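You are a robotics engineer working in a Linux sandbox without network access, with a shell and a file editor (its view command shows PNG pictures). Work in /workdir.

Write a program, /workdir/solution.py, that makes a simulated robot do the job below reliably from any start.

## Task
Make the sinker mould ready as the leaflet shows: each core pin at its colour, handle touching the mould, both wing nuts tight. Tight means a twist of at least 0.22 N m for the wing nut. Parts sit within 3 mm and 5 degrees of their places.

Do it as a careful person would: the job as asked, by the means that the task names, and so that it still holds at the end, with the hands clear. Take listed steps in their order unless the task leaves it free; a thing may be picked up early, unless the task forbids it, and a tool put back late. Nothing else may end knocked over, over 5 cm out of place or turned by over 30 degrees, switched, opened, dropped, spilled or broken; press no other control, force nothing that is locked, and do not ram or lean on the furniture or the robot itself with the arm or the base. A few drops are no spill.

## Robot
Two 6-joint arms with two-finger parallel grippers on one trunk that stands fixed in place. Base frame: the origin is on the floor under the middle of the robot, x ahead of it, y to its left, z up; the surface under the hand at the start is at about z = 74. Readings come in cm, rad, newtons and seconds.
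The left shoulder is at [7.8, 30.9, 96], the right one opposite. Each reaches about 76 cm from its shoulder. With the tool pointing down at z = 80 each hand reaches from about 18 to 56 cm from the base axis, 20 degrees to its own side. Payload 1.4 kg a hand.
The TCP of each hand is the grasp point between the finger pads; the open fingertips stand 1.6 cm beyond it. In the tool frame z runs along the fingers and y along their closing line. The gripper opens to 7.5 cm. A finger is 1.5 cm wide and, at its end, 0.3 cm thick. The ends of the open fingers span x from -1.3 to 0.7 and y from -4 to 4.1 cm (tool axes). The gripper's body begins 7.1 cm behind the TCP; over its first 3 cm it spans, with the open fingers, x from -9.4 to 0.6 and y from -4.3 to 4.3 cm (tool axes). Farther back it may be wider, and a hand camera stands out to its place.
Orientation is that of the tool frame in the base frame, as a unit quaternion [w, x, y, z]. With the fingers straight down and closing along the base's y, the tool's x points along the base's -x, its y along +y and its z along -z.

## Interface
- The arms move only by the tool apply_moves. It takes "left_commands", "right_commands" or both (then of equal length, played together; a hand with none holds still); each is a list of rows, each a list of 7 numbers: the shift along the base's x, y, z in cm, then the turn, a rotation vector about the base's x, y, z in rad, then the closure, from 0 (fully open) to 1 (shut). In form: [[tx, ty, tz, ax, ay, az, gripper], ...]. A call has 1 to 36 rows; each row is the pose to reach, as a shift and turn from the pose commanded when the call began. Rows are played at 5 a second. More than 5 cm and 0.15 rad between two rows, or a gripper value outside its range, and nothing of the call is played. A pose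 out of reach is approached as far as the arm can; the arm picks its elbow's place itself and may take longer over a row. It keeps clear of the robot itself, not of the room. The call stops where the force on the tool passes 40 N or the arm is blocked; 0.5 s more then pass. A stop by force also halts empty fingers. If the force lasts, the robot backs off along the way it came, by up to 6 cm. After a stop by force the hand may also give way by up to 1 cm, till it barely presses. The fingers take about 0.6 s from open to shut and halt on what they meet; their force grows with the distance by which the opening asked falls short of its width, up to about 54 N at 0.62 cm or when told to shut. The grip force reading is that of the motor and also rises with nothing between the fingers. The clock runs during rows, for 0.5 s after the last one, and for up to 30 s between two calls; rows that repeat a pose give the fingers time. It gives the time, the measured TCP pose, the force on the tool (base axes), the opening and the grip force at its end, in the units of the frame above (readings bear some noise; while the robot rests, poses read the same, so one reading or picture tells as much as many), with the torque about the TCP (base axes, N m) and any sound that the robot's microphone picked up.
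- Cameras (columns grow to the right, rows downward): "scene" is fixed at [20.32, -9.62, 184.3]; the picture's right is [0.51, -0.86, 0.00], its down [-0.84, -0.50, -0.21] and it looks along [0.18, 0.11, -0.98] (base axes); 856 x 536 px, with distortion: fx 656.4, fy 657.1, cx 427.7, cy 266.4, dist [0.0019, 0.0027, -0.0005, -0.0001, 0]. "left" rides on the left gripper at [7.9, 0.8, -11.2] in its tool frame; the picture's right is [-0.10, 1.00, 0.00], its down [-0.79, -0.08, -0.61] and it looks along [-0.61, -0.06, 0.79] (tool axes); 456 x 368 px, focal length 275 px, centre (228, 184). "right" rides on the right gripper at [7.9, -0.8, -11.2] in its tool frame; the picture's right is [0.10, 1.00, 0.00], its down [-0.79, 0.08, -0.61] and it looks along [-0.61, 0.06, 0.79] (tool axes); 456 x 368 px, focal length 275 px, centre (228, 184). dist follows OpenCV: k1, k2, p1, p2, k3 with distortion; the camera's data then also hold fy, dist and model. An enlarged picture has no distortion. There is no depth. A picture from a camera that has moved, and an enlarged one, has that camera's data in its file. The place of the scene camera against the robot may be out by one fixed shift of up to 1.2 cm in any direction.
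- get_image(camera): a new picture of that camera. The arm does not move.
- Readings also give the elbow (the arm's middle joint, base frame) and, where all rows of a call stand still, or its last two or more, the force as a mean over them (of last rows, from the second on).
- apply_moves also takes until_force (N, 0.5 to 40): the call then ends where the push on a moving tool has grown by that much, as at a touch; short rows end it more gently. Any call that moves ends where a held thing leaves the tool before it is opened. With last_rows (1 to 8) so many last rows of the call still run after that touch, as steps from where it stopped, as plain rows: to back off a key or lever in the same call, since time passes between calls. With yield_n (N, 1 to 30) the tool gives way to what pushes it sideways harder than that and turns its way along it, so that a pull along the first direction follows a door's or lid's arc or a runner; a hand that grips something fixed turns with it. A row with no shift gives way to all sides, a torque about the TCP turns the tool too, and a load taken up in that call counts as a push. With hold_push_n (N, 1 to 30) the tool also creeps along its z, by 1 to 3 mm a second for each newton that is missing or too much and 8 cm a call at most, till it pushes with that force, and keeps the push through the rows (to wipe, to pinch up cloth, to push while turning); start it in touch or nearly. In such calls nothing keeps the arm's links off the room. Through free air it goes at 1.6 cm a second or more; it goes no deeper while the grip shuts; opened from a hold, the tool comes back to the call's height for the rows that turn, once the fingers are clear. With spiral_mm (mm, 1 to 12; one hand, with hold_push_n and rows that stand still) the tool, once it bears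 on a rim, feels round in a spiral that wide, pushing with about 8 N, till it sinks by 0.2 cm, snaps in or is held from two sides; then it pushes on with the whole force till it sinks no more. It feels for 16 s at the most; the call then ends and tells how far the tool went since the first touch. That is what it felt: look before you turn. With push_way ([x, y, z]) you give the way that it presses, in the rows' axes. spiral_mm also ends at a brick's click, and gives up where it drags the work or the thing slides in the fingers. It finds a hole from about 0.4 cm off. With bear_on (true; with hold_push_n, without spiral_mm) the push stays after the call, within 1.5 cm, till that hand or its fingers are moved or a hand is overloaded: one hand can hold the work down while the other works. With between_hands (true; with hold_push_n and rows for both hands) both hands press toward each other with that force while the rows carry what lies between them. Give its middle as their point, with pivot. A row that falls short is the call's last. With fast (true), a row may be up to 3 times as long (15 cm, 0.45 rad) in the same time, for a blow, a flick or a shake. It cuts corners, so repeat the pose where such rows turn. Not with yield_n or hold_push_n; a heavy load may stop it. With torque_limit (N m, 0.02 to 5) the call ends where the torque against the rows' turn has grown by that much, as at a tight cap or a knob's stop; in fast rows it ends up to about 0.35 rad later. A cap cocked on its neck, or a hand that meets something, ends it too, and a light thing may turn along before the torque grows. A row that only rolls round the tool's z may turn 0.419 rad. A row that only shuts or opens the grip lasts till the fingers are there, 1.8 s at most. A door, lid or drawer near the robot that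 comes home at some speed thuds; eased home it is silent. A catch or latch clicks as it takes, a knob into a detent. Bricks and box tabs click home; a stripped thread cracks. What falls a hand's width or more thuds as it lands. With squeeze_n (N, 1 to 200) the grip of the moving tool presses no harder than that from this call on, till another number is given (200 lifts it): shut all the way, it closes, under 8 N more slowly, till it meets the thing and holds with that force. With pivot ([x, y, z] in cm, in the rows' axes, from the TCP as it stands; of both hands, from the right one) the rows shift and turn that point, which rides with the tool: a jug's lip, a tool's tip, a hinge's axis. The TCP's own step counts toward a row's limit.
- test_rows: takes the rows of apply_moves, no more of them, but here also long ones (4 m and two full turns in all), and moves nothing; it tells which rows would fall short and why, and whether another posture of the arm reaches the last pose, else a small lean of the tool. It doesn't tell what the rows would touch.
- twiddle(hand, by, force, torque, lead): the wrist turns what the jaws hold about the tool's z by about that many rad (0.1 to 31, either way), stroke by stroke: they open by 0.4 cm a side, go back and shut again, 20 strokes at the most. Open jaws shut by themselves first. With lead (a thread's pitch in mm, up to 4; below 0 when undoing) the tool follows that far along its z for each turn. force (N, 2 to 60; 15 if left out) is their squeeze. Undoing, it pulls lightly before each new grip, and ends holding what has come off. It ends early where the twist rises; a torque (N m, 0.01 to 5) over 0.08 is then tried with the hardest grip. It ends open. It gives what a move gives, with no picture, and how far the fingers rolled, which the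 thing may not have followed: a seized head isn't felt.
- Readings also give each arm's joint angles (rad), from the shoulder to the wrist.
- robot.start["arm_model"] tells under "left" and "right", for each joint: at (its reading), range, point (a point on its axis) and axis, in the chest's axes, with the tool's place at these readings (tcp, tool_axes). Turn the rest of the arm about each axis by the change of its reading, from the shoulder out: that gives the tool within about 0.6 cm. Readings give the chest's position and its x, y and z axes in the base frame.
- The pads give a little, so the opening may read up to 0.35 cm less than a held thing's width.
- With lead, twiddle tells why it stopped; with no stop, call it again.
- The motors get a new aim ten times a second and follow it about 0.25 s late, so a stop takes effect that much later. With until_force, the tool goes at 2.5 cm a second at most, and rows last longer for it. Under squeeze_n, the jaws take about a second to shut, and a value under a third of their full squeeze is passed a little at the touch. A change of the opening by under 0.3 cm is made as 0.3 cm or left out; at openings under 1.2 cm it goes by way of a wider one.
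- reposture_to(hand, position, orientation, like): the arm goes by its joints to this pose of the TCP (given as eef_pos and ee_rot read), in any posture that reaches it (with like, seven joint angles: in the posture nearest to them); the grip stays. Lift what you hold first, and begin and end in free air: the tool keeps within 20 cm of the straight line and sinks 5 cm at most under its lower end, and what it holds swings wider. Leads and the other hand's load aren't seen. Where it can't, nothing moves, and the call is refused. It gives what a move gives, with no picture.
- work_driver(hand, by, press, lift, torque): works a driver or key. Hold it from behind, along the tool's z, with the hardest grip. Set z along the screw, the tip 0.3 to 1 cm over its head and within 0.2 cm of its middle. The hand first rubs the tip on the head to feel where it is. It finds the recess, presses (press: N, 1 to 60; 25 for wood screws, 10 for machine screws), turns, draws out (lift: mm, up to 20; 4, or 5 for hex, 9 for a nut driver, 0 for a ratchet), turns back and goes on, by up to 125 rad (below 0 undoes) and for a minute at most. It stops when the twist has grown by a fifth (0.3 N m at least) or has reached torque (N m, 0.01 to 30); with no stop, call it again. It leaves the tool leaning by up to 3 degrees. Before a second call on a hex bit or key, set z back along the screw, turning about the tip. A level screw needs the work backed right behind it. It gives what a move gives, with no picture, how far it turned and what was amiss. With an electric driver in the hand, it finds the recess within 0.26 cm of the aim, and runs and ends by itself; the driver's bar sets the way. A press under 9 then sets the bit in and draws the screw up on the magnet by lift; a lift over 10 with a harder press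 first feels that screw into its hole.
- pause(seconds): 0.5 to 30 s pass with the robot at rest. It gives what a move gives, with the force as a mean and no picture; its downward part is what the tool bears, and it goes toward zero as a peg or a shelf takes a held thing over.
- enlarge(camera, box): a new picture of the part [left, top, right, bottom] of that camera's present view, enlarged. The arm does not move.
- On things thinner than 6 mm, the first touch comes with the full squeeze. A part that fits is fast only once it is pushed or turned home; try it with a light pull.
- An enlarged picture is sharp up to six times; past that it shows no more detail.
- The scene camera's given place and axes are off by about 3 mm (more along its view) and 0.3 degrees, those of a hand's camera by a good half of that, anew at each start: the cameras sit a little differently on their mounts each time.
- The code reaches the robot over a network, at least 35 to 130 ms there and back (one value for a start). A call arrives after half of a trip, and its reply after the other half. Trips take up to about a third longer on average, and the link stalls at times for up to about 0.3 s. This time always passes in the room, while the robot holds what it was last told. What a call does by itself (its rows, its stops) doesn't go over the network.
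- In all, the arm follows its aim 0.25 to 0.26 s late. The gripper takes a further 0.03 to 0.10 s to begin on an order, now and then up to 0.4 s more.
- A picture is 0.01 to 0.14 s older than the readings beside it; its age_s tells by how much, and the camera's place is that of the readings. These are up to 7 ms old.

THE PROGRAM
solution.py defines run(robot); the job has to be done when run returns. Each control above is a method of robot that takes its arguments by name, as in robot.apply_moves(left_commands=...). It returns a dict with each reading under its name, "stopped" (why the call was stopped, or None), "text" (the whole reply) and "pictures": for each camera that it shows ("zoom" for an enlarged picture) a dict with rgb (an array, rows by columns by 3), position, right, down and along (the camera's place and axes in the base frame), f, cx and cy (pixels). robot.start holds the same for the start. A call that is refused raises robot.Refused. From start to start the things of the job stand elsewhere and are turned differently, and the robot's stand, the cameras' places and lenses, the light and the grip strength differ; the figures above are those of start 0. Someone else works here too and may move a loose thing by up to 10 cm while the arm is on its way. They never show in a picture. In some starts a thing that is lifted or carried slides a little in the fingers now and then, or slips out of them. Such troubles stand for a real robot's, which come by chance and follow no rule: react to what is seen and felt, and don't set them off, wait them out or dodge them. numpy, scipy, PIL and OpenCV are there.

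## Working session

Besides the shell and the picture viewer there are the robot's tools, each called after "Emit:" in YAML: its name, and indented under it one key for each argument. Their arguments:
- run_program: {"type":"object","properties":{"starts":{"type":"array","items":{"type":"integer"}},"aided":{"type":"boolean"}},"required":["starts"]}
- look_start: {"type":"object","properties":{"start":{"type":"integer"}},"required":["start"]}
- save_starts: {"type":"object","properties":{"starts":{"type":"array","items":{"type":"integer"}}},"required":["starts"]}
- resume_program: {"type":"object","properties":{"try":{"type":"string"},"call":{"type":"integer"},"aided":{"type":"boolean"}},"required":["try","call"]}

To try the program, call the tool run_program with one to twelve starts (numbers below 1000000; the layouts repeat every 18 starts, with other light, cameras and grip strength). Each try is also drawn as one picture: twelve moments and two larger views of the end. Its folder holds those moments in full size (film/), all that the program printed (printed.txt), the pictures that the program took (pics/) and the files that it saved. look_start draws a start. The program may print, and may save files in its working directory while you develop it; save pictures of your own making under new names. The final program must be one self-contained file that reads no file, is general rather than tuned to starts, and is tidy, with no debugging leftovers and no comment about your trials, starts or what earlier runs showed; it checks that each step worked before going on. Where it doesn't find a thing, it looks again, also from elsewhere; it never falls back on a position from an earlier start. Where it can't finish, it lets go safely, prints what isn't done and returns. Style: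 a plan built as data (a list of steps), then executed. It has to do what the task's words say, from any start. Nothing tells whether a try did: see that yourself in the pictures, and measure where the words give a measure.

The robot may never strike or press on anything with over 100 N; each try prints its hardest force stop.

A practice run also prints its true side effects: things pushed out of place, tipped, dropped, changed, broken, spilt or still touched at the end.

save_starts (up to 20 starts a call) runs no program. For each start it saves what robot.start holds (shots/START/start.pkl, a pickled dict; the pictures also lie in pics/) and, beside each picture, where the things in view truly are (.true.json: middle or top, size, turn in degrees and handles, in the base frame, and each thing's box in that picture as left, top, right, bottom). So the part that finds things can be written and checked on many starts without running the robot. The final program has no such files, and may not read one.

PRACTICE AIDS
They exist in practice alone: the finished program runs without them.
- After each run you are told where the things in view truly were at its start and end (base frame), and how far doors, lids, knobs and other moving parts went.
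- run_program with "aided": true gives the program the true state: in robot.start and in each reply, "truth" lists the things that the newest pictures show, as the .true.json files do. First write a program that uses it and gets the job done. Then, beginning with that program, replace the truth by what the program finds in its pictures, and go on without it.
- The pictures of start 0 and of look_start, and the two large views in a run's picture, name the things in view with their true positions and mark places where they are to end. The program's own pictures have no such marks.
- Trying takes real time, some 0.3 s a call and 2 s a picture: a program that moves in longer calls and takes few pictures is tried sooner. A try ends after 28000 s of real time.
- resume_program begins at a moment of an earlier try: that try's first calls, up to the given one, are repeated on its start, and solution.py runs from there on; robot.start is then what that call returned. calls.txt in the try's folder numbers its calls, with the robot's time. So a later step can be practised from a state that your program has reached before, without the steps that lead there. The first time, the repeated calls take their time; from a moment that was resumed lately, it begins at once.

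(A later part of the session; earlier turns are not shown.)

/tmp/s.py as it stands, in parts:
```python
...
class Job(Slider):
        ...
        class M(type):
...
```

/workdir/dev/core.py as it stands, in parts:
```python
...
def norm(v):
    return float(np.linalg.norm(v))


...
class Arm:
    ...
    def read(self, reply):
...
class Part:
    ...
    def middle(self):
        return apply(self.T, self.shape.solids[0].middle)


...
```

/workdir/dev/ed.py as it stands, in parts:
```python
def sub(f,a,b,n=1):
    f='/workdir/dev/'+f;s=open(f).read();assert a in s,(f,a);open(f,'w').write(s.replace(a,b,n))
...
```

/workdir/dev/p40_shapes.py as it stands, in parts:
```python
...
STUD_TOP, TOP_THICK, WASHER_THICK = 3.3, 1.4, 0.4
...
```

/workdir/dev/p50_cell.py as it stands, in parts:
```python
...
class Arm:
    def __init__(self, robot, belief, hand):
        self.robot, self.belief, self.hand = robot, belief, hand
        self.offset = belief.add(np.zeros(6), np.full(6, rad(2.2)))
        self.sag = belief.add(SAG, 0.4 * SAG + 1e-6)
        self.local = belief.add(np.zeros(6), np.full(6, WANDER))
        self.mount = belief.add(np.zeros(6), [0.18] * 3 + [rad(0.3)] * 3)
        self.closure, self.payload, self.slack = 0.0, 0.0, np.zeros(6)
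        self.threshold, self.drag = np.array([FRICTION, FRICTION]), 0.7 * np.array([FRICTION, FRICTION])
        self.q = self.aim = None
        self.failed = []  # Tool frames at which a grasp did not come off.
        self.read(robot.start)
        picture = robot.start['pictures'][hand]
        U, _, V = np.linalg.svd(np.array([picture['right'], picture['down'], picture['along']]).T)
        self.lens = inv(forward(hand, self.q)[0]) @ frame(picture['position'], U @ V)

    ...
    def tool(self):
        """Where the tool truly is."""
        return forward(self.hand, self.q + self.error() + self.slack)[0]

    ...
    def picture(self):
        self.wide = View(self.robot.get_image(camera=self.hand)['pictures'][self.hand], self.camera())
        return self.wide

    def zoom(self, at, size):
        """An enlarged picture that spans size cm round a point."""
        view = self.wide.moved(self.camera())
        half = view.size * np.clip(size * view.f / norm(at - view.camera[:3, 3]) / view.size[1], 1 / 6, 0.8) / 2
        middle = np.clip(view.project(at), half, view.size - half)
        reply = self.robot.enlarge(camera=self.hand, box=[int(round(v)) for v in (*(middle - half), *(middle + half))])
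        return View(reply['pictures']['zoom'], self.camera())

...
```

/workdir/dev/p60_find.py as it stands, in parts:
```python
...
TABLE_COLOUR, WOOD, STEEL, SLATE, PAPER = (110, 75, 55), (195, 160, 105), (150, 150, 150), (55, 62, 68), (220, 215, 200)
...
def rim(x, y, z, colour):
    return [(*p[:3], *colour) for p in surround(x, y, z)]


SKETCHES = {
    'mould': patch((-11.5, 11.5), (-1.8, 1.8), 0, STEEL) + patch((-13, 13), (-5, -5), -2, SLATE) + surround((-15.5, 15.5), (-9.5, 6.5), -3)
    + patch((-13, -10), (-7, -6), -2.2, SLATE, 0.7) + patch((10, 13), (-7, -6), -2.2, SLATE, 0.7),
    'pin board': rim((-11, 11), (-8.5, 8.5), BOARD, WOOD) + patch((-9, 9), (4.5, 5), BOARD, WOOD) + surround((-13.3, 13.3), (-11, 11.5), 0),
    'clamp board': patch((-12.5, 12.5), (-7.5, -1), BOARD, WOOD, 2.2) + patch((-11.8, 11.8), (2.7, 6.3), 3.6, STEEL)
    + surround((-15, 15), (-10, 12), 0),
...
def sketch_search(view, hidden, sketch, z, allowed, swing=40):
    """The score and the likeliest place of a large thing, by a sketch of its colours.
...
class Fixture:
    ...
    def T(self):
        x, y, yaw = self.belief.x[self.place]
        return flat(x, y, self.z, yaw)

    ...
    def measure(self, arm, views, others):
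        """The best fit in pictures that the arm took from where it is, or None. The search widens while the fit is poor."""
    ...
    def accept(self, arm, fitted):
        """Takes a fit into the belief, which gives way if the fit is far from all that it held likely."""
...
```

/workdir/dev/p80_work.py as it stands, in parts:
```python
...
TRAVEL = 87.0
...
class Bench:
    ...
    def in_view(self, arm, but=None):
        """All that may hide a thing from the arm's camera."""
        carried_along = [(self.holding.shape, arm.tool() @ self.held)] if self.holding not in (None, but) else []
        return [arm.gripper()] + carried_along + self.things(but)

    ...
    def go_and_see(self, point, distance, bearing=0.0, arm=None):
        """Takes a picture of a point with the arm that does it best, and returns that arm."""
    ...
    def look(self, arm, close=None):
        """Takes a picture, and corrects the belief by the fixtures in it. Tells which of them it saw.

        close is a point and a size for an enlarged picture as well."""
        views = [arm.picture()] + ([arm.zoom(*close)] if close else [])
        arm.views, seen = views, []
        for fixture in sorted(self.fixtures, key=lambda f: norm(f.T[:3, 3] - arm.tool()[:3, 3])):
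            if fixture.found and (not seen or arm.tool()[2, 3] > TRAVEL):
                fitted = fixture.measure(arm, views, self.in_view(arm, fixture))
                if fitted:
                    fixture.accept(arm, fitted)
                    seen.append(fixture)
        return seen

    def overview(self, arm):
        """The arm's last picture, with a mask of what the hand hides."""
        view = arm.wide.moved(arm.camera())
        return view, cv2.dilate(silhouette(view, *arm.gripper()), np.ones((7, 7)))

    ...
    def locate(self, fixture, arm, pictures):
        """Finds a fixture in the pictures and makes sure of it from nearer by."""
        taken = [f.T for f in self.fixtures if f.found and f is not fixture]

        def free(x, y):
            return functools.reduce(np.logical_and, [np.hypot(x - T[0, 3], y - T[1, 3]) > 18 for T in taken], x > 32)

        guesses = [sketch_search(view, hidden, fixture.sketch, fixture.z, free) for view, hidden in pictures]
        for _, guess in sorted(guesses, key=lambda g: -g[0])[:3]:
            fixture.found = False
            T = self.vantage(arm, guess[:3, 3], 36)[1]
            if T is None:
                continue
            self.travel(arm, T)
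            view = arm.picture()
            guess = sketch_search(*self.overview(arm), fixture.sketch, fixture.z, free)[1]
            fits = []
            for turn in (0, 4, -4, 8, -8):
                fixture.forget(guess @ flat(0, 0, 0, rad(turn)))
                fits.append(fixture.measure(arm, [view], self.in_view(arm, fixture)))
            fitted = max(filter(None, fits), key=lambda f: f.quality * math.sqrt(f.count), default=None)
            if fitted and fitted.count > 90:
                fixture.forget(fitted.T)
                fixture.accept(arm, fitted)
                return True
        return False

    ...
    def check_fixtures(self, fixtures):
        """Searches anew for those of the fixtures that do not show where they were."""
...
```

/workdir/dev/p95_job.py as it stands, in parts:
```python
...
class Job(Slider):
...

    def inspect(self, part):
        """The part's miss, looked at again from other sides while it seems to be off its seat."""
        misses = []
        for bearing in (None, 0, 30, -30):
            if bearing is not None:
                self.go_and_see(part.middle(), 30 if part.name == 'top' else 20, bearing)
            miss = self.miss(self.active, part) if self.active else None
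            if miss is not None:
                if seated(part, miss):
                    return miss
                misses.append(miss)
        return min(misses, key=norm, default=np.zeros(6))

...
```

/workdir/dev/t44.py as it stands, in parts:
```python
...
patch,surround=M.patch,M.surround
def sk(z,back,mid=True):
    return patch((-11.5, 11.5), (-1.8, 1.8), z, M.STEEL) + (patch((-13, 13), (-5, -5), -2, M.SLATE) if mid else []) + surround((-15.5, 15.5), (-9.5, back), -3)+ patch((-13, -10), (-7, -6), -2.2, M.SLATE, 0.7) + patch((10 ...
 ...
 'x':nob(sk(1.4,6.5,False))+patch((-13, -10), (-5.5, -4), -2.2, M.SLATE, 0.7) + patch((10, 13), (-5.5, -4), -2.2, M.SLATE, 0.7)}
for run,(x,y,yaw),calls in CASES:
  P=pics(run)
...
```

```bash
cd /workdir/dev; python - <<'EOF'
s=open('t44.py').read()
i=s.index("V={");j=s.index("for run,(x,y,yaw)")
s=s[:i]+'''def sk2(z,back,y0=-7): return patch((-11.5, 11.5), (-1.8, 1.8), z, M.STEEL)+ surround((-15.5, 15.5), (-9.5, back), -3)+ patch((-13, -10), (y0, -4), -2.2, M.SLATE, 0.7) + patch((10, 13), (y0, -4), -2.2, M.SLATE, 0.7)
V={'z8':sk(1.4,8.5),'z9':sk(1.4,9.5),'x8':sk2(1.4,8.5),'x9':sk2(1.4,9.5),'x7':sk2(1.4,7.5),'n8':sk(1.4,8.5,False)}
'''+s[j:]
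open('t44.py','w').write(s)
EOF
./r t44.py
```

```text
1481 z8 0.55/0.43/0.52 z9 0.61/0.52/0.52 x8 0.69/0.33/0.37 x9 0.68/0.35/0.39 x7 0.54/0.36/0.36 n8 0.74/0.54/0.63
1483 z8 0.48/0.46/0.46 z9 0.51/0.45/0.45 x8 0.69/0.39/0.39 x9 0.69/0.38/0.38 x7 0.68/0.37/0.37 n8 0.72/0.60/0.60
1485 z8 0.60/0.31/0.31 z9 0.73/0.39/0.39 x8 0.79/0.33/0.37 x9 0.83/0.34/0.38 x7 0.66/0.35/0.35 n8 0.76/0.32/0.32
1487 z8 0.88/0.50/0.50 z9 0.88/0.52/0.52 x8 1.07/0.48/0.48 x9 1.07/0.49/0.49 x7 1.03/0.42/0.42 n8 1.02/0.53/0.53
1495 z8 0.63/0.43/0.51 z9 0.72/0.56/0.56 x8 0.77/0.42/0.42 x9 0.78/0.45/0.45 x7 0.60/0.34/0.34 n8 0.80/0.57/0.60
1503 z8 0.83/0.51/0.51 z9 0.84/0.52/0.52 x8 0.97/0.35/0.40 x9 0.96/0.36/0.39 x7 0.89/0.33/0.36 n8 1.01/0.51/0.51
1511 z8 0.61/0.35/0.36 z9 0.74/0.48/0.48 x8 0.78/0.41/0.41 x9 0.83/0.43/0.43 x7 0.70/0.36/0.36 n8 0.78/0.40/0.46
1521 z8 0.78/0.45/0.45 z9 0.78/0.47/0.47 x8 0.93/0.42/0.42 x9 0.93/0.41/0.41 x7 0.84/0.39/0.39 n8 0.85/0.39/0.46
1537 z8 0.75/0.49/0.49 z9 0.76/0.52/0.52 x8 0.89/0.44/0.44 x9 0.90/0.44/0.44 x7 0.81/0.40/0.40 n8 0.89/0.46/0.46
1572 z8 0.50/0.32/0.32 z9 0.49/0.30/0.30 x8 0.46/0.35/0.35 x9 0.46/0.35/0.35 x7 0.45/0.34/0.34 n8 0.41/0.26/0.57
1574 z8 0.62/0.32/0.32 z9 0.65/0.31/0.31 x8 0.68/0.52/0.52 x9 0.68/0.43/0.43 x7 0.67/0.46/0.46 n8 0.56/0.45/0.47
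1576 z8 0.59/0.36/0.37 z9 0.58/0.40/0.40 x8 0.67/0.38/0.43 x9 0.68/0.33/0.44 x7 0.54/0.41/0.43 n8 0.87/0.56/0.56
1594 z8 0.92/0.48/0.48 z9 0.92/0.50/0.50 x8 1.04/0.47/0.47 x9 1.04/0.48/0.48 x7 0.96/0.49/0.49 n8 0.96/0.45/0.53
1602 z8 0.72/0.38/0.48 z9 0.88/0.53/0.53 x8 0.96/0.38/0.38 x9 0.96/0.44/0.44 x7 0.73/0.37/0.37 n8 0.85/0.43/0.59
1620 z8 0.53/0.32/0.32 z9 0.54/0.31/0.31 x8 0.49/0.33/0.35 x9 0.57/0.36/0.36 x7 0.49/0.34/0.34 n8 0.47/0.23/0.54
1638 z8 0.71/0.40/0.47 z9 0.84/0.54/0.54 x8 0.92/0.38/0.38 x9 0.91/0.44/0.44 x7 0.74/0.36/0.36 n8 0.86/0.42/0.59
```

```bash
cd /workdir/dev; cat > e.py <<'EOF'
from ed import *
sub('p60_find.py','''    'pin board': rim(''','''    'closed mould': patch((-11.5, 11.5), (-1.8, 1.8), TOP_THICK, STEEL) + surround((-15.5, 15.5), (-9.5, 9.5), -3)
    + patch((-13, -10), (-7, -4), -2.2, SLATE, 0.7) + patch((10, 13), (-7, -4), -2.2, SLATE, 0.7),
    'pin board': rim(''')
sub('p80_work.py','''        taken = [f.T for f in self.fixtures if f.found and f is not fixture]
''','''        taken = [f.T for f in self.fixtures if f.found and f is not fixture]
        sketch = SKETCHES['closed mould'] if fixture.closed else fixture.sketch
''')
sub('p80_work.py','sketch_search(view, hidden, fixture.sketch, fixture.z, free)','sketch_search(view, hidden, sketch, fixture.z, free)')
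sub('p80_work.py','sketch_search(*self.overview(arm), fixture.sketch, fixture.z, free)','sketch_search(*self.overview(arm), sketch, fixture.z, free)')
sub('p95_job.py','''    def inspect(self, part):
        """The part's miss, looked at again from other sides while it seems to be off its seat."""
        misses = []
        for bearing in (None, 0, 30, -30):
            if bearing is not None:
                self.go_and_see(part.middle(), 30 if part.name == 'top' else 20, bearing)
''','''    def look_over(self, part, bearing):
        """Looks at a part on the mould, and makes sure that the mould is there too."""
        for _ in range(2):
            if self.mould in self.go_and_see(part.middle(), 30 if part.name == 'top' else 20, bearing).seen:
                return
            self.check_fixtures([self.mould])

    def inspect(self, part):
        """The part's miss, looked at again from other sides while it seems to be off its seat."""
        misses = []
        for bearing in (None, 0, 30, -30):
            if bearing is not None:
                self.look_over(part, bearing)
''')
sub('p80_work.py','''        views = [arm.picture()] + ([arm.zoom(*close)] if close else [])
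        arm.views, seen = views, []
        for fixture in sorted(self.fixtures, key=lambda f: norm(f.T[:3, 3] - arm.tool()[:3, 3])):
            if fixture.found and (not seen or arm.tool()[2, 3] > TRAVEL):
                fitted = fixture.measure(arm, views, self.in_view(arm, fixture))
                if fitted:
                    fixture.accept(arm, fitted)
                    seen.append(fixture)
        return seen
''','''        arm.views, arm.seen = [arm.picture()] + ([arm.zoom(*close)] if close else []), []
        for fixture in sorted(self.fixtures, key=lambda f: norm(f.T[:3, 3] - arm.tool()[:3, 3])):
            if fixture.found and (not arm.seen or arm.tool()[2, 3] > TRAVEL):
                fitted = fixture.measure(arm, arm.views, self.in_view(arm, fixture))
                if fitted:
                    fixture.accept(arm, fitted)
                    arm.seen.append(fixture)
        return arm.seen
''')
sub('p50_cell.py','''        self.q = self.aim = None
''','''        self.q = self.aim = self.wide = None
        self.views, self.seen = [], []  # The pictures of its last look, and the fixtures that showed in them.
''')
EOF
python e.py; python build.py; cat /workdir/runs/064_start404*/printed.txt; grep -n -i "stop" /workdir/runs/064_start404*/calls.txt | head; head -5 /workdir/runs/064_start404*/calls.txt; ls /workdir/runs/064_start404*; cat sheet.py; cat xr.py
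```

```text
top on the mould: stopped in row 8 (right hand): the held thing left the tool; the commanded pose is now the measured one
top on the mould: stopped in row 9 (right hand): the held thing left the tool; the commanded pose is now the measured one
The mould is ready.
1 0.8 s reposture_to
2 3.3 s apply_moves
3 4.1 s reposture_to
4 6.7 s apply_moves
5 7.5 s reposture_to
calls.txt
film
film.png
pics
printed.txt
solution.py
"sheet.py try t0 t1 n [scale] [kind]: n pictures between two robot times"
import glob,cv2,sys,os,numpy as np
d=sorted(glob.glob(f"/workdir/runs/{sys.argv[1]}*"))[0];calls=[l.split() for l in open(d+'/calls.txt')]
P=sorted((f for f in glob.glob(d+'/pics/*.png') if '/000_' not in f),key=lambda f:int(os.path.basename(f).split('_')[0]))
C=[c for c in calls if c[-1] in('get_image','enlarge')][-len(P):]
t0,t1,n=map(float,sys.argv[2:5]);k=float(sys.argv[5]) if len(sys.argv)>5 else .5;kind=sys.argv[6] if len(sys.argv)>6 else 'get_image'
S=[(c,p) for c,p in zip(C,P) if t0<=float(c[1])<=t1 and (c[-1]==kind or kind=='all')];print(len(S))
S=[S[int(i)] for i in np.linspace(0,len(S)-1,min(int(n),len(S)))];ims=[]
for c,p in S:
    im=cv2.resize(cv2.imread(p),(int(456*k),int(368*k)),interpolation=cv2.INTER_AREA);cv2.putText(im,f'{c[0]} {c[1]}s',(3,12),0,.42,(0,255,255),1);ims.append(im)
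w=int(4/k)
while len(ims)%w:ims.append(ims[0]*0)
cv2.imwrite('/tmp/m.png',np.vstack([np.hstack(ims[i:i+w]) for i in range(0,len(ims),w)]))
exec(open('/workdir/dev/common.py').read())
print=log
def trace(cls,name,after=lambda s,r,*a:'',before=None):
    f=getattr(cls,name)
    def g(s,*a,**k):
        if before:log('>',name,before(s,*a))
        t=time.process_time()
        try:r=f(s,*a,**k)
        except Trouble as e:log('X',name,repr(e));raise
        log('<',name,after(s,r,*a),'cpu %.0f'%(time.process_time()-t) if time.process_time()-t>3 else '');return r
    setattr(cls,name,g)
def key(p):return p.name.split()[0]
def held(s,arm):return f"{where(s,arm)} {[t for t in tru(key(s.holding)) if norm(vec(*t[0])-s.placed(arm)[:3,3])<3.5]}" if s.holding else ''
def pose(p):return p and f'{p.name} {p.middle().round(1)} tilt {deg(tilt_of(p.T)):.0f} yaw {deg(yaw_of(p.T)):.0f}'
trace(Job,'plan_route',lambda s,r,*a:f'{pose(r[0])} {mv(r[1].move)} goal lean {deg(tilt_of(r[1].move.goal@inv(r[0].T)@r[1].move.pick@FLIP)):.0f} stop {None if r[1].stop is None else r[1].stop[:3,3]}')
trace(Job,'pick',lambda s,r,p,m:f'w {m.arm.width} held {s.held[:3,3]} vs plan {gap(s.held,inv(m.pick)@STATE["pT"])}',lambda s,p,m:STATE.update(pT=p.T) or '')
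trace(Job,'align',lambda s,r,arm,*a:held(s,arm))
trace(Job,'touched',lambda s,r,arm,pt,sunk:f'sunk {sunk:.2f} '+held(s,arm))
trace(Job,'engage',lambda s,r,arm,*a:held(s,arm))
trace(Job,'sink',lambda s,r,arm,*a:held(s,arm))
trace(Job,'set_down',lambda s,r,*a:[pose(p) for p in s.parts if not p.home and p.middle()[0]<45 and p.middle()[2]<75.6 and abs(p.middle()[1])<28])
trace(Job,'press',lambda s,r,*a:tru('top'))
trace(Job,'miss',lambda s,r,arm,p:f'{p.name} {None if r is None else "GONE" if r is GONE else str(r[:3])+str(np.degrees(r[3:]).round(1))} {[t for t in tru(key(p)) if norm(vec(*t[0])-p.local[:3,3])<2.2]}')
trace(Job,'take_hold',lambda s,r,w,n,e:f'{w.arm.hand} {deg(r):.0f} deg lean {deg(tilt_of(w.arm.tool()@FLIP)):.0f} w {w.arm.width} z {n.local[2,3]:.2f} yaw {deg(yaw_of(n.local))%180:.0f} {[t for t in tru("nut") if t[0][0]*n.local[0,3]>0]}')
trace(Job,'turn_nut',lambda s,r,a,*x:f'{r} T {a.torque} {tru("nut") if r else ""}')
trace(Job,'take_stock',lambda s,r:f'{r}\n   '+'\n   '.join(pose(p) for p in s.parts if 'pin' not in p.name))
trace(Job,'drag',lambda s,r,arm,f,pt,way,play:f'{arm.hand} {f.name} {pt} {way} play {play:.1f} lean {deg(tilt_of(arm.tool()@FLIP)):.0f} -> {f.T[:2,3]} {deg(yaw_of(f.T)):.0f} F {arm.force}')
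trace(Job,'find_leaflet',lambda s,r:f'{apply(inv(s.mould.T),s.leaflet[:3,3])} {deg(yaw_of(inv(s.mould.T)@s.leaflet)):.0f}')
trace(Job,'check_fixtures',lambda s,r,F:f'{F[0].T[:2,3]} {deg(yaw_of(F[0].T)):.1f} {[(t["centre"],t["yaw"]) for t in STATE["truth"] if F[0].name in t["name"] and "top" not in t["name"]]}')
for n in('comes_up','recover','put_aside','mend','locate','move_aside','refind'):
    if hasattr(Job,n):trace(Job,n,lambda s,r,*a:r)
END=[1e9];_unc=Job.clear_mould
def uncover(s,step):
    if not s.holding:save(s,'before '+step.title)
    if STATE['calls']>END[0]:raise RuntimeError('enough')
    return _unc(s,step)
Job.clear_mould=uncover
_run,_Job,_stock=run,Job,Job.take_stock
def take_stock(s):
    if not getattr(s,'colours',None):s.colours=_stock(s)
    return s.colours
Job.take_stock=take_stock
def run(robot):
    global Job
    hook(robot)
    if robot.start['time_s']>0:
        C=open('/workdir/dev/resume.txt').read().split()
        def fit_(c):
            R=[r[2] for r in pickle.load(open('/workdir/runs/'+c.split('/')[0]+'/rec.pkl','rb'))[:int(c.split('/ck')[1].split('.')[0])] if 'time_s' in r[2]][-1]
            return sum(norm(vec(*R[h+'_eef_pos'])-robot.start[h+'_eef_pos']) for h in SIDE)
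        c=min(C,key=fit_);B=load(robot,_Job,'/workdir/runs/'+c.split(':')[0]);END[0]=STATE['calls']+int((c+':9999').split(':')[1])
        class M(type):
            def __call__(c,r):return B
        Job=M('Job',(_Job,),{})
    try:_run(robot)
    except Exception:builtins.print(traceback.format_exc()[-300:]);log(traceback.format_exc())
    finish();LOG.flush()
    L=open('log.txt').read().split('\n');builtins.print('\n'.join([l[:150] for l in L if '] X ' in l][:0]+[l[:150] for l in L[-2:]]))
trace(Job,'regrip',lambda s,r,p,*a:f'{p.name} {r} {tru(key(p))}')
_settle=Arm.settle
def settle(s,T,point=(0,0,0),*a,**k):
    r=_settle(s,T,point,*a,**k)
    if r==8:log('UNSETTLED',sys._getframe(1).f_code.co_name,apply(T,point)-apply(s.tool(),point),a[:2])
    return r
import sys
Arm.settle=settle
```

```bash
cd /workdir/dev; tail -1 /workdir/runs/064_start404*/calls.txt; python sheet.py 064_start404 550 1500 64 0.5
```

```text
1637 2223.7 s apply_moves
148
```

View /tmp/m.png

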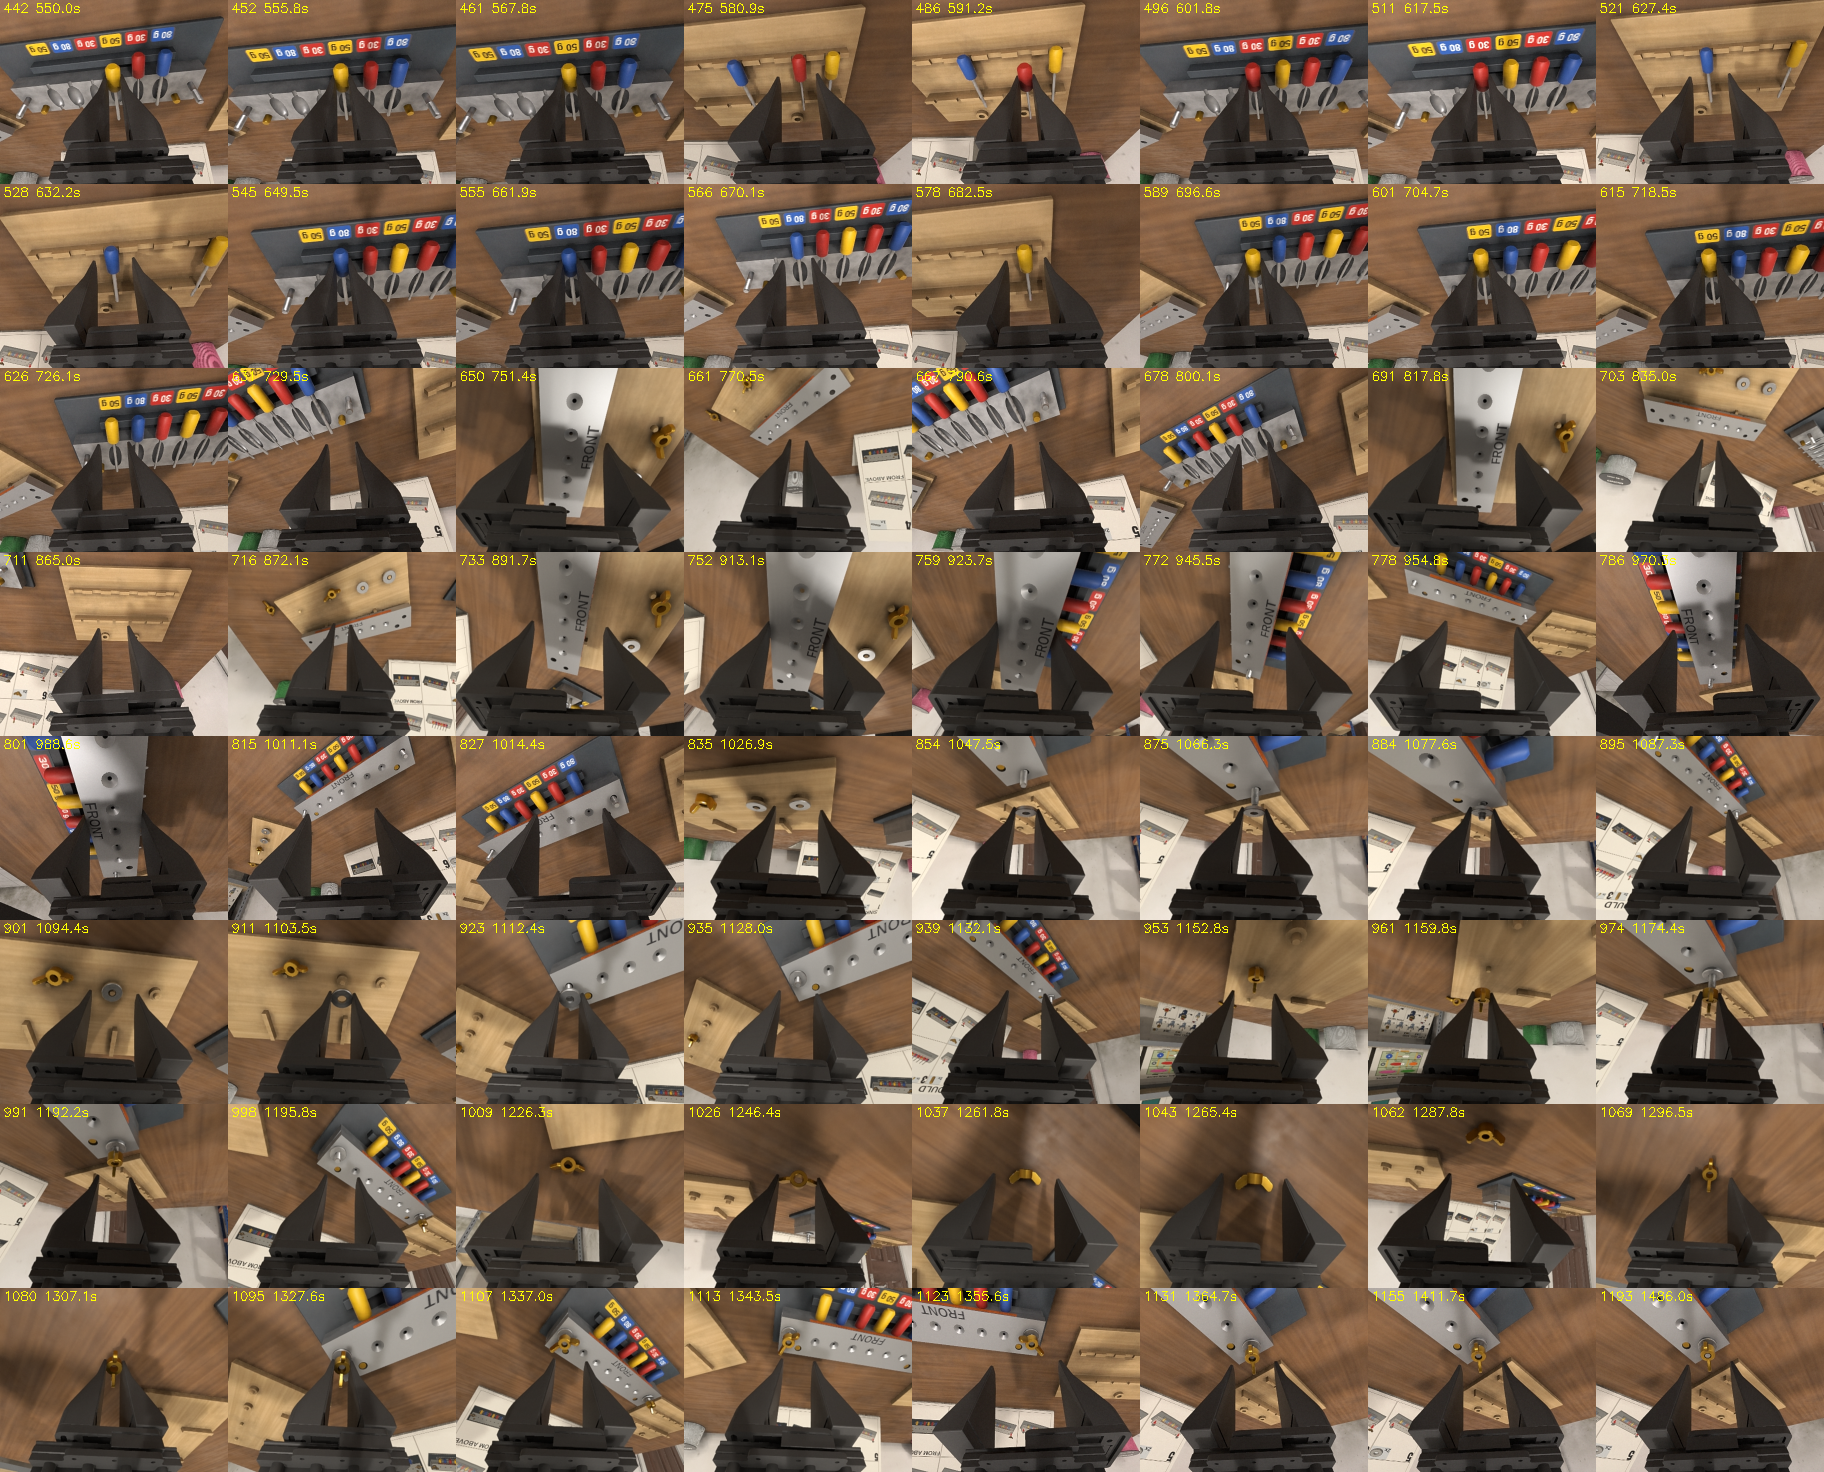

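```bash
cd /workdir/dev; python sheet.py 064_start404 738 920 32 0.5 all; sed -n 640,662p /workdir/runs/064_start404*/calls.txt | tr '\n' ';'; cat p70_parts.py
```

```text
47
640 737.8 s apply_moves;641 738.6 s reposture_to;642 744.3 s apply_moves;643 744.4 s get_image;644 746.2 s apply_moves;645 747.4 s apply_moves;646 748.5 s apply_moves;647 749.7 s apply_moves;648 749.7 s get_image;649 751.4 s apply_moves;650 751.4 s get_image;651 752.8 s apply_moves;652 754.2 s apply_moves;653 756.6 s apply_moves;654 757.4 s apply_moves;655 758.7 s apply_moves;656 760.9 s apply_moves;657 761.7 s reposture_to;658 765.6 s apply_moves;659 765.7 s get_image;660 770.5 s apply_moves;661 770.5 s get_image;662 782.2 s get_image;# ---------------------------------------------------------------- loose parts and how to hold them

FLIP = frame(R=rot(EX * math.pi))
SPINS = [frame(R=rot(EZ * a)) for a in np.radians(np.arange(0, 360, 15))]
HUB, TIPS = 1.66, 4.12
PAINTS = {'red': vec(1, -1.5, 0.5, 0, 0), 'yellow': BRASS, 'blue': vec(-1, 0, 1, 0, 0)}

# A pinch: the point between the pads and the closing direction in the part's frame, the width there,
# the depths to which the fingertips may pass that point, and a cost.
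Pinch = namedtuple('Pinch', 'point closing width depths cost')
# A kind of part. alike are the turns that leave it the same. rests are its poses on a level surface, the one in
# which it is fitted first; it finds its way to them from as far off as sway (degrees). leans are other poses.
# It is fitted with one of its pinches; the makeshifts only serve to bring it to the table.
Kind = namedtuple('Kind', 'name shape look mass alike rests sway pinches makeshifts leans', defaults=[[], []])


def all_round(point, width, depths):
    return [Pinch(vec(*point), S[:3, 1], width, depths, 0) for S in SPINS]


def resting(shape, tilt, roll=0.0):
    """The shape's pose on a level surface at z = 0, tipped about its x axis and rolled about its z (degrees)."""
    R = rot(EX * rad(tilt)) @ rot(EZ * rad(roll))
    return frame((0, 0, -(shape.points @ R[2]).min()), R)


def top_pinches():
    pinches = []
    for slant in np.radians([0, 8, -8, 14, -14, 19, -19, 24, -24, 29, -29, 34, -34]):
        c, s = math.cos(slant), abs(math.sin(slant))
        depth = abs(2.8 * s - 0.7 * c) + 0.5 if slant else 0.55
        cost = 0.6 + 3 * abs(abs(slant) - rad(14)) if slant else 0
        pinches += across((0, 0, 0.7), rot(EX * slant)[:, 1], 5.6 * c + 1.4 * s, (depth,), cost)
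    return pinches


def across(point, closing, width, depths, cost):
    """A pinch, with the hand either way round."""
    return [Pinch(vec(*point), way * closing, width, depths, cost) for way in (-1, 1)]


def nut_kind():
    hub = [pinch for a in (0, 12, -12, 24, -24) for pinch in across((0, 0, 0.65), rot(EZ * rad(a))[:, 1], HUB, (0.55,), abs(a) / 60)]
    tips = [pinch for a in (0, 8, -8) for pinch in across((0, 0, 1.27), rot(EZ * rad(a))[:, 0], TIPS, (0.9, 0.65, 0.42), 1 + abs(a) / 10)]
    wings = [pinch for x in (-1.75, 1.75) for pinch in across((x, 0, 1.4), EY, 0.32, (0.6,), 3)]
    faces = [pinch for y in (-0.62, 0.62) for pinch in across((0, y, 0.54), EZ, 1.08, (0.38, 0.17), 3)]
    rests = [resting(NUT, *turns) for turns in ((0, 0), (90, 0), (90, 20), (90, -20), (128, 0))]
    leans = [resting(NUT, tilt, roll) for tilt in (22, 45, 68, 110, 150, 180) for roll in range(0, 180, 30)]
    return Kind('nut', NUT, BRASS, 0.02, SPINS[::12], rests, 28, hub, tips + wings + faces, leans)


SPOOL = SPINS + [FLIP @ spin for spin in SPINS]
KINDS = {
    'dowel': Kind('dowel', DOWEL, BRASS, 0.02, SPOOL, [resting(DOWEL, 0), resting(DOWEL, 90)], 8,
                  all_round((0, 0, 0.85), 1.0, (0.7, 0.42)) + all_round((0, 0, -0.85), 1.0, (0.7, 0.42)), across((0, 0, 0), EZ, 2.8, (0.42,), 3)),
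    'washer': Kind('washer', WASHER, ANY, 0.01, SPOOL, [resting(WASHER, 0)], 20, all_round((0, 0, 0), 2.2, (0.6, 0.42, 0.2, 0.08))),
    'nut': nut_kind(),
    'top': Kind('top', TOP, GREY, 0.54, SPINS[:1], [resting(TOP, 0)], 0, top_pinches()),
    **{colour + ' pin': Kind('pin', shape, PAINTS[colour], 0.01, SPINS, [resting(shape, 93)], 4, all_round((0, 0, -1.35), 1.44, (0.65, 0.45)),
                             [pinch._replace(cost=3) for pinch in all_round((0, 0, 1.2), 2 * SHAFTS[colour], (0.45,))])
       for colour, shape in PINS.items()}}

# The spans of close-ups. That of the washer is wide enough for the two edges of its chamfer to merge.
CLOSE_UPS = {name: 10 if name == 'washer' else 2 * kind.shape.radius + 2.5 for name, kind in KINDS.items()}
STOCK = {name: 1 if name == 'top' else 2 for name in KINDS}


class Part:
    """A loose thing. Its pose is kept against a fixture's, so that it follows corrections of that.

    It is confirmed once a search has shown it to lie where it was thought to; a poor view of it then raises no doubt."""

    def __init__(self, name, anchor, T, spread):
        self.name, self.kind, self.shape = name, KINDS[name], KINDS[name].shape
        self.home = self.confirmed = False
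        self.put(anchor, T, spread)

    def put(self, anchor, T, spread):
        self.anchor, self.local, self.spread = anchor, inv(anchor.T) @ T, spread

    @property
    def T(self):
        return self.anchor.T @ self.local

    def middle(self):
        return apply(self.T, self.shape.solids[0].middle)


Sighting = namedtuple('Sighting', 'T spread quality count')


def sight(view, others, shape, T, spread, reach=0.0):
    """Fits a part in a view, looking for it up to reach cm to the side."""
    start = None
    if reach:
        pixels = reach * view.f / norm(T[:3, 3] - view.camera[:3, 3])
        start = slide(view, shape, T, pixels, others, max(1.0, pixels / 16))[0]
    fitted = fit([view], shape, T, spread, others, (10, 6, 4, 3, 3), start, 0.4 if shape.radius < 10 else 0.05)
    return Sighting(fitted.T, np.linalg.inv(np.linalg.inv(spread) + fitted.information), fitted.quality, fitted.count)


def righting(kind, rest, T):
    """The least turn that tips a part from its pose T into a pose of rest."""
    ups = np.array([T[:3, :3] @ alike[:3, :3] @ rest[2, :3] for alike in kind.alike])
    return rotvec(turn_between(ups[ups[:, 2].argmax()], EZ))


def standing(shape, R, spot):
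    """The shape, turned so, with its lowest point at the height of a spot and its middle over it."""
    return frame(spot - np.r_[R[:2, :3] @ shape.solids[0].middle, (shape.points @ R[2, :3]).min()], R)


def at_rest(kind, rest, T, spot):
    """The pose in which a part comes to rest at a spot from its pose T."""
    return standing(kind.shape, rot(righting(kind, rest, T)) @ T[:3, :3], spot)


def likely_poses(kind, at):
    """Poses in which a part may lie with its middle over a point of a level surface."""
    return [standing(kind.shape, spin @ rest, at) for rest in kind.rests + kind.leans
            for spin in SPINS[:1 if abs(rest[2, 2]) > 0.99 and kind.alike is SPOOL else None]]


def tool_for(point, closing, lean, depth):
    """The tool frame that holds a point between the pads, leaning about the closing direction.

    The lowest corner of the fingertips passes the point by depth."""
    down = unit(closing * closing[2] - EZ)
    z = rot(-closing * lean) @ down
    s, c = abs(math.sin(lean)), math.cos(lean)
    x = max(0.0, FINGER_FRONT - depth / (s + c)) * min(1.0, abs(lean) / rad(20))
    in_tool = vec(math.copysign(x, lean), 0, FINGER[0, 0] - (depth - (FINGER_FRONT - x) * s) / c)
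    R = np.array([np.cross(closing, z), closing, z]).T
    return frame(point - R @ in_tool, R)


def way_out(T):
    """The steepest way up that leads along the fingers' faces."""
    return unit(EZ - T[:3, 1] * T[2, 1])


def strain(arm, T):
    """How awkward a tool frame is for the arm; infinite where it can't take it."""
    q = inverse(arm.hand, T)[0]
    if q[2] < rad(-62):
        return math.inf
    q = q - arm.error()
    if (q < LOWEST + 0.05).any() or (q > HIGHEST - 0.02).any() or q[2] < rad(-55):
        return math.inf
    return (max(0, -25 - deg(q[2])) / 17) ** 2 + (tilt_of(T @ FLIP) / rad(35)) ** 2 + (q[5] / rad(110)) ** 4 + (q[4] / rad(50)) ** 2


def clearance(T, width, things, floor=TABLE):
    """The least distance of the hand from the table and from (shape, frame) pairs."""
    skin = gripper_skin(round(width, 1))
    P = apply(T, skin[:, :3])
    least = P[:, 2] - floor
    low = P[:, 2] < TABLE + 9
    for shape, at in things:
        if norm(at[:3, 3] - T[:3, 3]) < shape.radius + 16:
            least[low] = np.minimum(least[low], shape.distances(at, P[low]))
    return float((least - skin[:, 3]).min())


def crowding(T, width, things, spare):
    """The cost of the hand's nearness to things, and the opening to use: the widest that has as much room."""
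    options = []
    for extra in spare:
        opening = min(width + extra, JAWS)
        room = clearance(T, opening, things)
        options.append((math.inf if room < -0.04 else 3 * max(0.0, 0.4 - room) + 0.4 * (spare[0] - extra), opening))
        if room > 0.4:
            break
    return min(options)


Move = namedtuple('Move', 'cost arm pick width opening goal release')
HOVER = 3.5


def placings(arm, held, goals, width, things):
    """The best of the (frame, cost) goals for a part held so (its frame in the tool's): cost, goal, opening to let go."""
    ranked = []
    for i, (goal, cost) in enumerate(goals):
        T = goal @ inv(held)
        cost += strain(arm, T) + max(0.0, deg(tilt_of(T @ FLIP)) - 38) / 3 if T[2, 2] < -0.55 else math.inf
        if cost < math.inf and strain(arm, shifted(T, 0.6 * HOVER * EZ)) < math.inf:
            ranked.append((cost, i, T))
    best = (math.inf, None, None)
    for cost, i, T in sorted(ranked, key=lambda r: r[:2]):
        if cost >= best[0]:
            break
        crowd, opening = crowding(T, width, things, (1.4, 0.8))
        middle = goals[i][0][:3, 3]
        sightline = middle + np.outer(np.arange(2, 6, 0.4), unit(apply(T, arm.eye()[:3, 3]) - middle))
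        crowd += 2 * max(0.0, 0.6 - min(shape.distances(at, sightline).min() for shape, at in things))
        if cost + crowd < best[0]:
            best = (cost + crowd, goals[i][0], opening)
    return best


def blindness(arm, held):
    """The cost of holding the top so that it hides the mould's front from the hand's camera."""
    _, y, z = apply(inv(held), arm.eye()[:3, 3])
    return 15 * max(0.0, (y + 2.8) / (z - TOP_THICK) - 0.3)


def best_move(arms, kind, pose, goals, things, bound=math.inf, firm=False):
    """The cheapest way for one of the arms to take a part from its pose to a goal.

    goals gives the (frame, cost) pairs for a way of holding the part."""
    picks = []
    for pinch in kind.pinches + kind.makeshifts * (not firm):
        closing = pose[:3, :3] @ pinch.closing
        if abs(closing[2]) > 0.65:
            continue
        for lean in np.radians([-42, -35, -25, -12, 0, 8, 16, 24, 30, 36, 42, 46]):
            for rank, depth in enumerate(pinch.depths):
                T = tool_for(apply(pose, pinch.point), closing, lean, depth)
                for arm in arms:
                    cost = strain(arm, T) + pinch.cost + 0.5 * rank
                    cost += 5 * sum(norm(way[:3]) < 2 and norm(way[3:]) < 0.15 for way in (gap(T, failed) for failed in arm.failed))
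                    if cost < bound and T[2, 2] < -0.6:
                        picks.append((cost, len(picks), arm, T, pinch))
    best, known = None, {}
    for cost, _, arm, T, pinch in sorted(picks, key=lambda p: p[:2]):
        if cost >= bound:
            break
        held = inv(T) @ pose
        key = (arm.hand, pinch.width, *np.round(held[:3, :3] if kind.name == 'top' else held[:3, 2], 2).ravel(), *np.round(held[:3, 3], 1))
        if key not in known:
            known[key] = placings(arm, held, goals(held), pinch.width, things), held
        cost += known[key][0][0] + (blindness(arm, held) if firm and kind.name == 'top' else 0)
        if cost >= bound or strain(arm, shifted(T, HOVER * way_out(T))) == math.inf:
            continue
        if clearance(T, pinch.width + 0.2, [(kind.shape, pose)], 0) < -0.02:
            continue
        crowd, opening = crowding(T, pinch.width, things, (2.4, 1.7, 1.1, 0.7))
        if cost + crowd < bound:
            (_, goal, release), like = known[key]
            bound = cost + crowd
            best = Move(bound, arm, T, pinch.width, opening, goal @ inv(like) @ held, release)
    return best


def set_downs(kind, rest, spot, seat, held):
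    """The (frame, cost) goals from which a part that is held so comes to a rest at a spot, the liker its seat the better."""
    tip, goals = righting(kind, rest, DOWN @ held[:3, :3]), []
    for sway in {min(norm(tip), rad(kind.sway) * share) for share in (0, 0.5, 1)}:
        R = rot(tip - unit(tip) * sway) @ DOWN @ held[:3, :3]
        for spin in SPINS:
            pose = standing(kind.shape, spin[:3, :3] @ R, spot)
            axis = 0 if kind.name == 'top' else 2
            askew = 1 - pose[:3, axis] @ seat[:3, axis] if kind.name in ('top', 'pin') else 0
            goals.append((pose, 4 * askew + 1.2 * (sway / rad(kind.sway + 1)) ** 2))
    return goals


Route = namedtuple('Route', 'cost move stop')
STOP = 4.0


def best_route(arms, kind, pose, seats, spots, things, stops, bound=math.inf):
    """The cheapest way to one of the (frame, cost) seats with up to so many stops on the table: its cost and first move,
    and the pose in which the part lies after that if it is a stop."""
    move = best_move(arms, kind, pose, lambda held: seats, things, bound, firm=True)
    best = move and Route(move.cost, move, None)
    for spot in spots if 0 < stops <= len(kind.rests) else []:
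        bound, rest = best.cost if best else bound, kind.rests[stops - 1]
        move = best_move(arms, kind, pose, functools.partial(set_downs, kind, rest, spot, seats[0][0]), things, bound - STOP - 1)
        if move:
            stop = at_rest(kind, rest, move.goal, spot)
            onward = best_route(arms, kind, stop, seats, spots, things, stops - 1, bound - STOP - move.cost)
            best = Route(move.cost + STOP + onward.cost, move, stop) if onward else best
    return best
```

View /tmp/m.png

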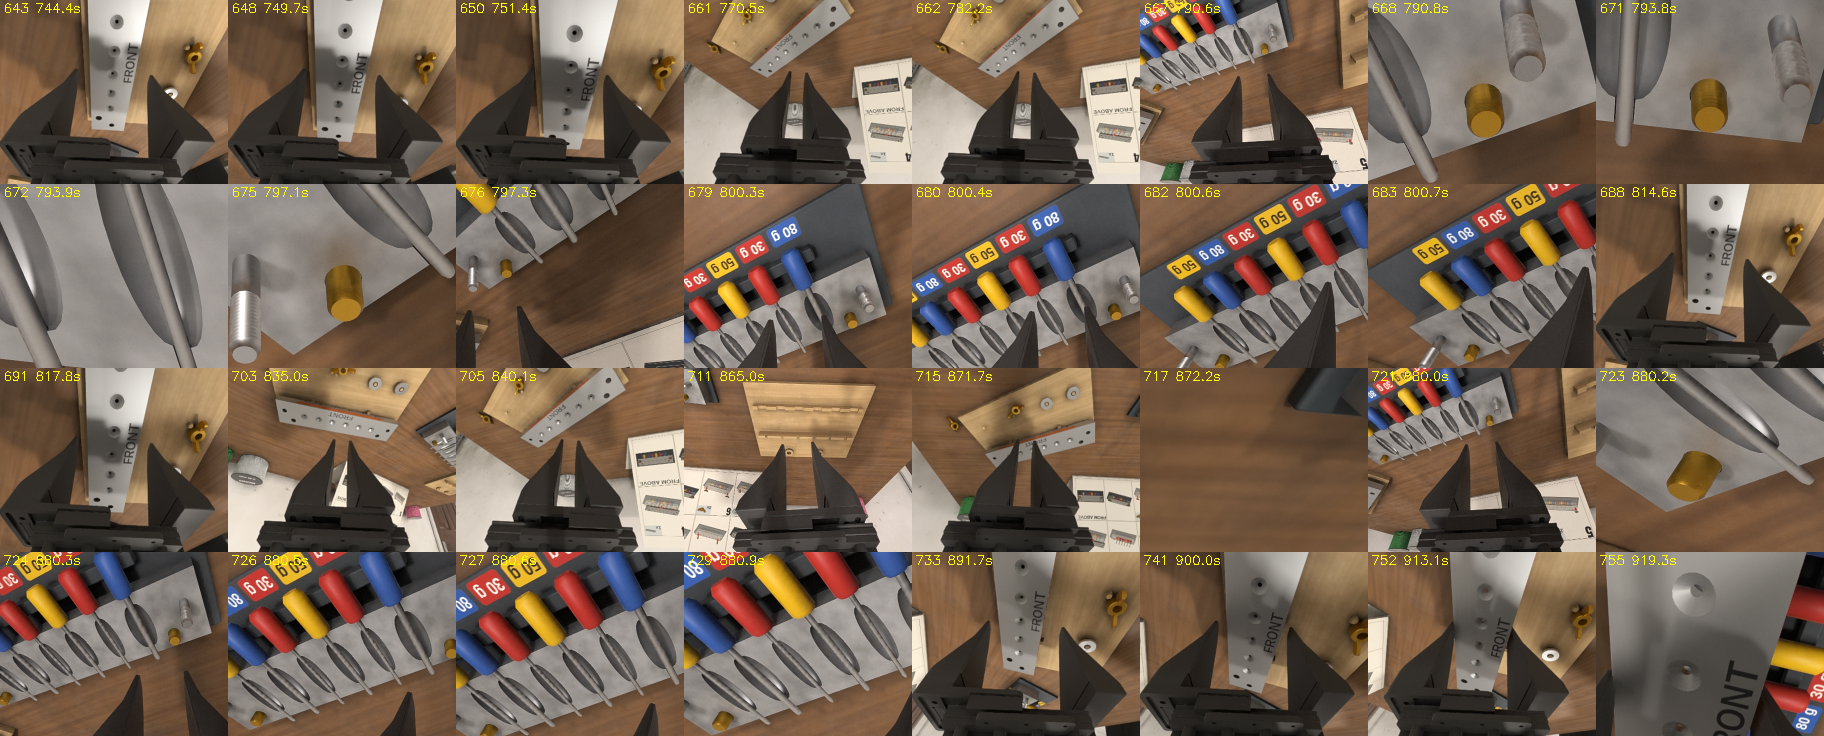

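```bash
cd /workdir/runs; ls -d 0* | wc -l; grep -H "top" */printed.txt | grep -i "left the\|shifted" | cut -c1-170 | tail -30; grep -h "plan_route top" 05*/log.txt 06*/log.txt | tail -8; grep -n "def mv" -A3 ../dev/common.py
```

```text
184
063_start223/printed.txt:top on the mould: stopped in row 5 (right hand): the held thing left the tool; the commanded pose is now the measured one
064_start404/printed.txt:top on the mould: stopped in row 8 (right hand): the held thing left the tool; the commanded pose is now the measured one
064_start404/printed.txt:top on the mould: stopped in row 9 (right hand): the held thing left the tool; the commanded pose is now the measured one
[684 672s] < plan_route top [ 55.9 -36.4  76.9] tilt 0 yaw -89 right cost 2.7 lean 8 w 5.6 open 7.5 rel 7.0 goal lean 0 goal lean 8 stop None 
[743 659s] < plan_route top [ 62.4 -29.1  76.9] tilt 0 yaw -89 right cost 3.7 lean 16 w 5.8 open 7.5 rel 7.2 goal lean 0 goal lean 16 stop None 
[605 589s] < plan_route top [ 53.  -27.4  76.9] tilt 0 yaw -95 right cost 3.5 lean 21 w 5.8 open 7.5 rel 7.2 goal lean 0 goal lean 21 stop None 
[793 705s] < plan_route top [ 50.6 -38.3  76.9] tilt 0 yaw -100 right cost 1.1 lean 0 w 5.6 open 7.5 rel 7.0 goal lean 0 goal lean 0 stop None 
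[1671 1869s] < plan_route top [ 58.3 -24.8  76.9] tilt 0 yaw -94 right cost 3.4 lean 18 w 5.7 open 7.5 rel 7.1 goal lean 0 goal lean 18 stop None 
[746 667s] < plan_route top [ 55.  -35.1  76.9] tilt 0 yaw -77 right cost 2.3 lean 8 w 5.6 open 7.5 rel 7.0 goal lean 0 goal lean 8 stop None 
[754 708s] < plan_route top [ 57.6 -38.6  76.9] tilt 0 yaw -92 right cost 3.0 lean 8 w 5.7 open 7.5 rel 7.1 goal lean 0 goal lean 8 stop None 
[744 672s] < plan_route top [ 54.7 -35.8  76.9] tilt 0 yaw -90 right cost 1.2 lean 0 w 5.6 open 7.5 rel 7.0 goal lean 0 goal lean 0 stop None 
52:def mv(m): return m and f'{m.arm.hand} cost {m.cost:.1f} lean {deg(tilt_of(m.pick@FLIP)):.0f} w {m.width:.1f} open {m.opening:.1f} rel {m.release:.1f} goal lean {deg(tilt_of(m.goal@inv(inv(m.pick)@m.part)@FLIP)) if 0 else 0}'
53-def where(B,a): 
54-    T=inv(B.mould.T)@a.tool()@B.held;return f'{T[:3,3]} z-axis {T[:3,2]} F {a.force}'
```

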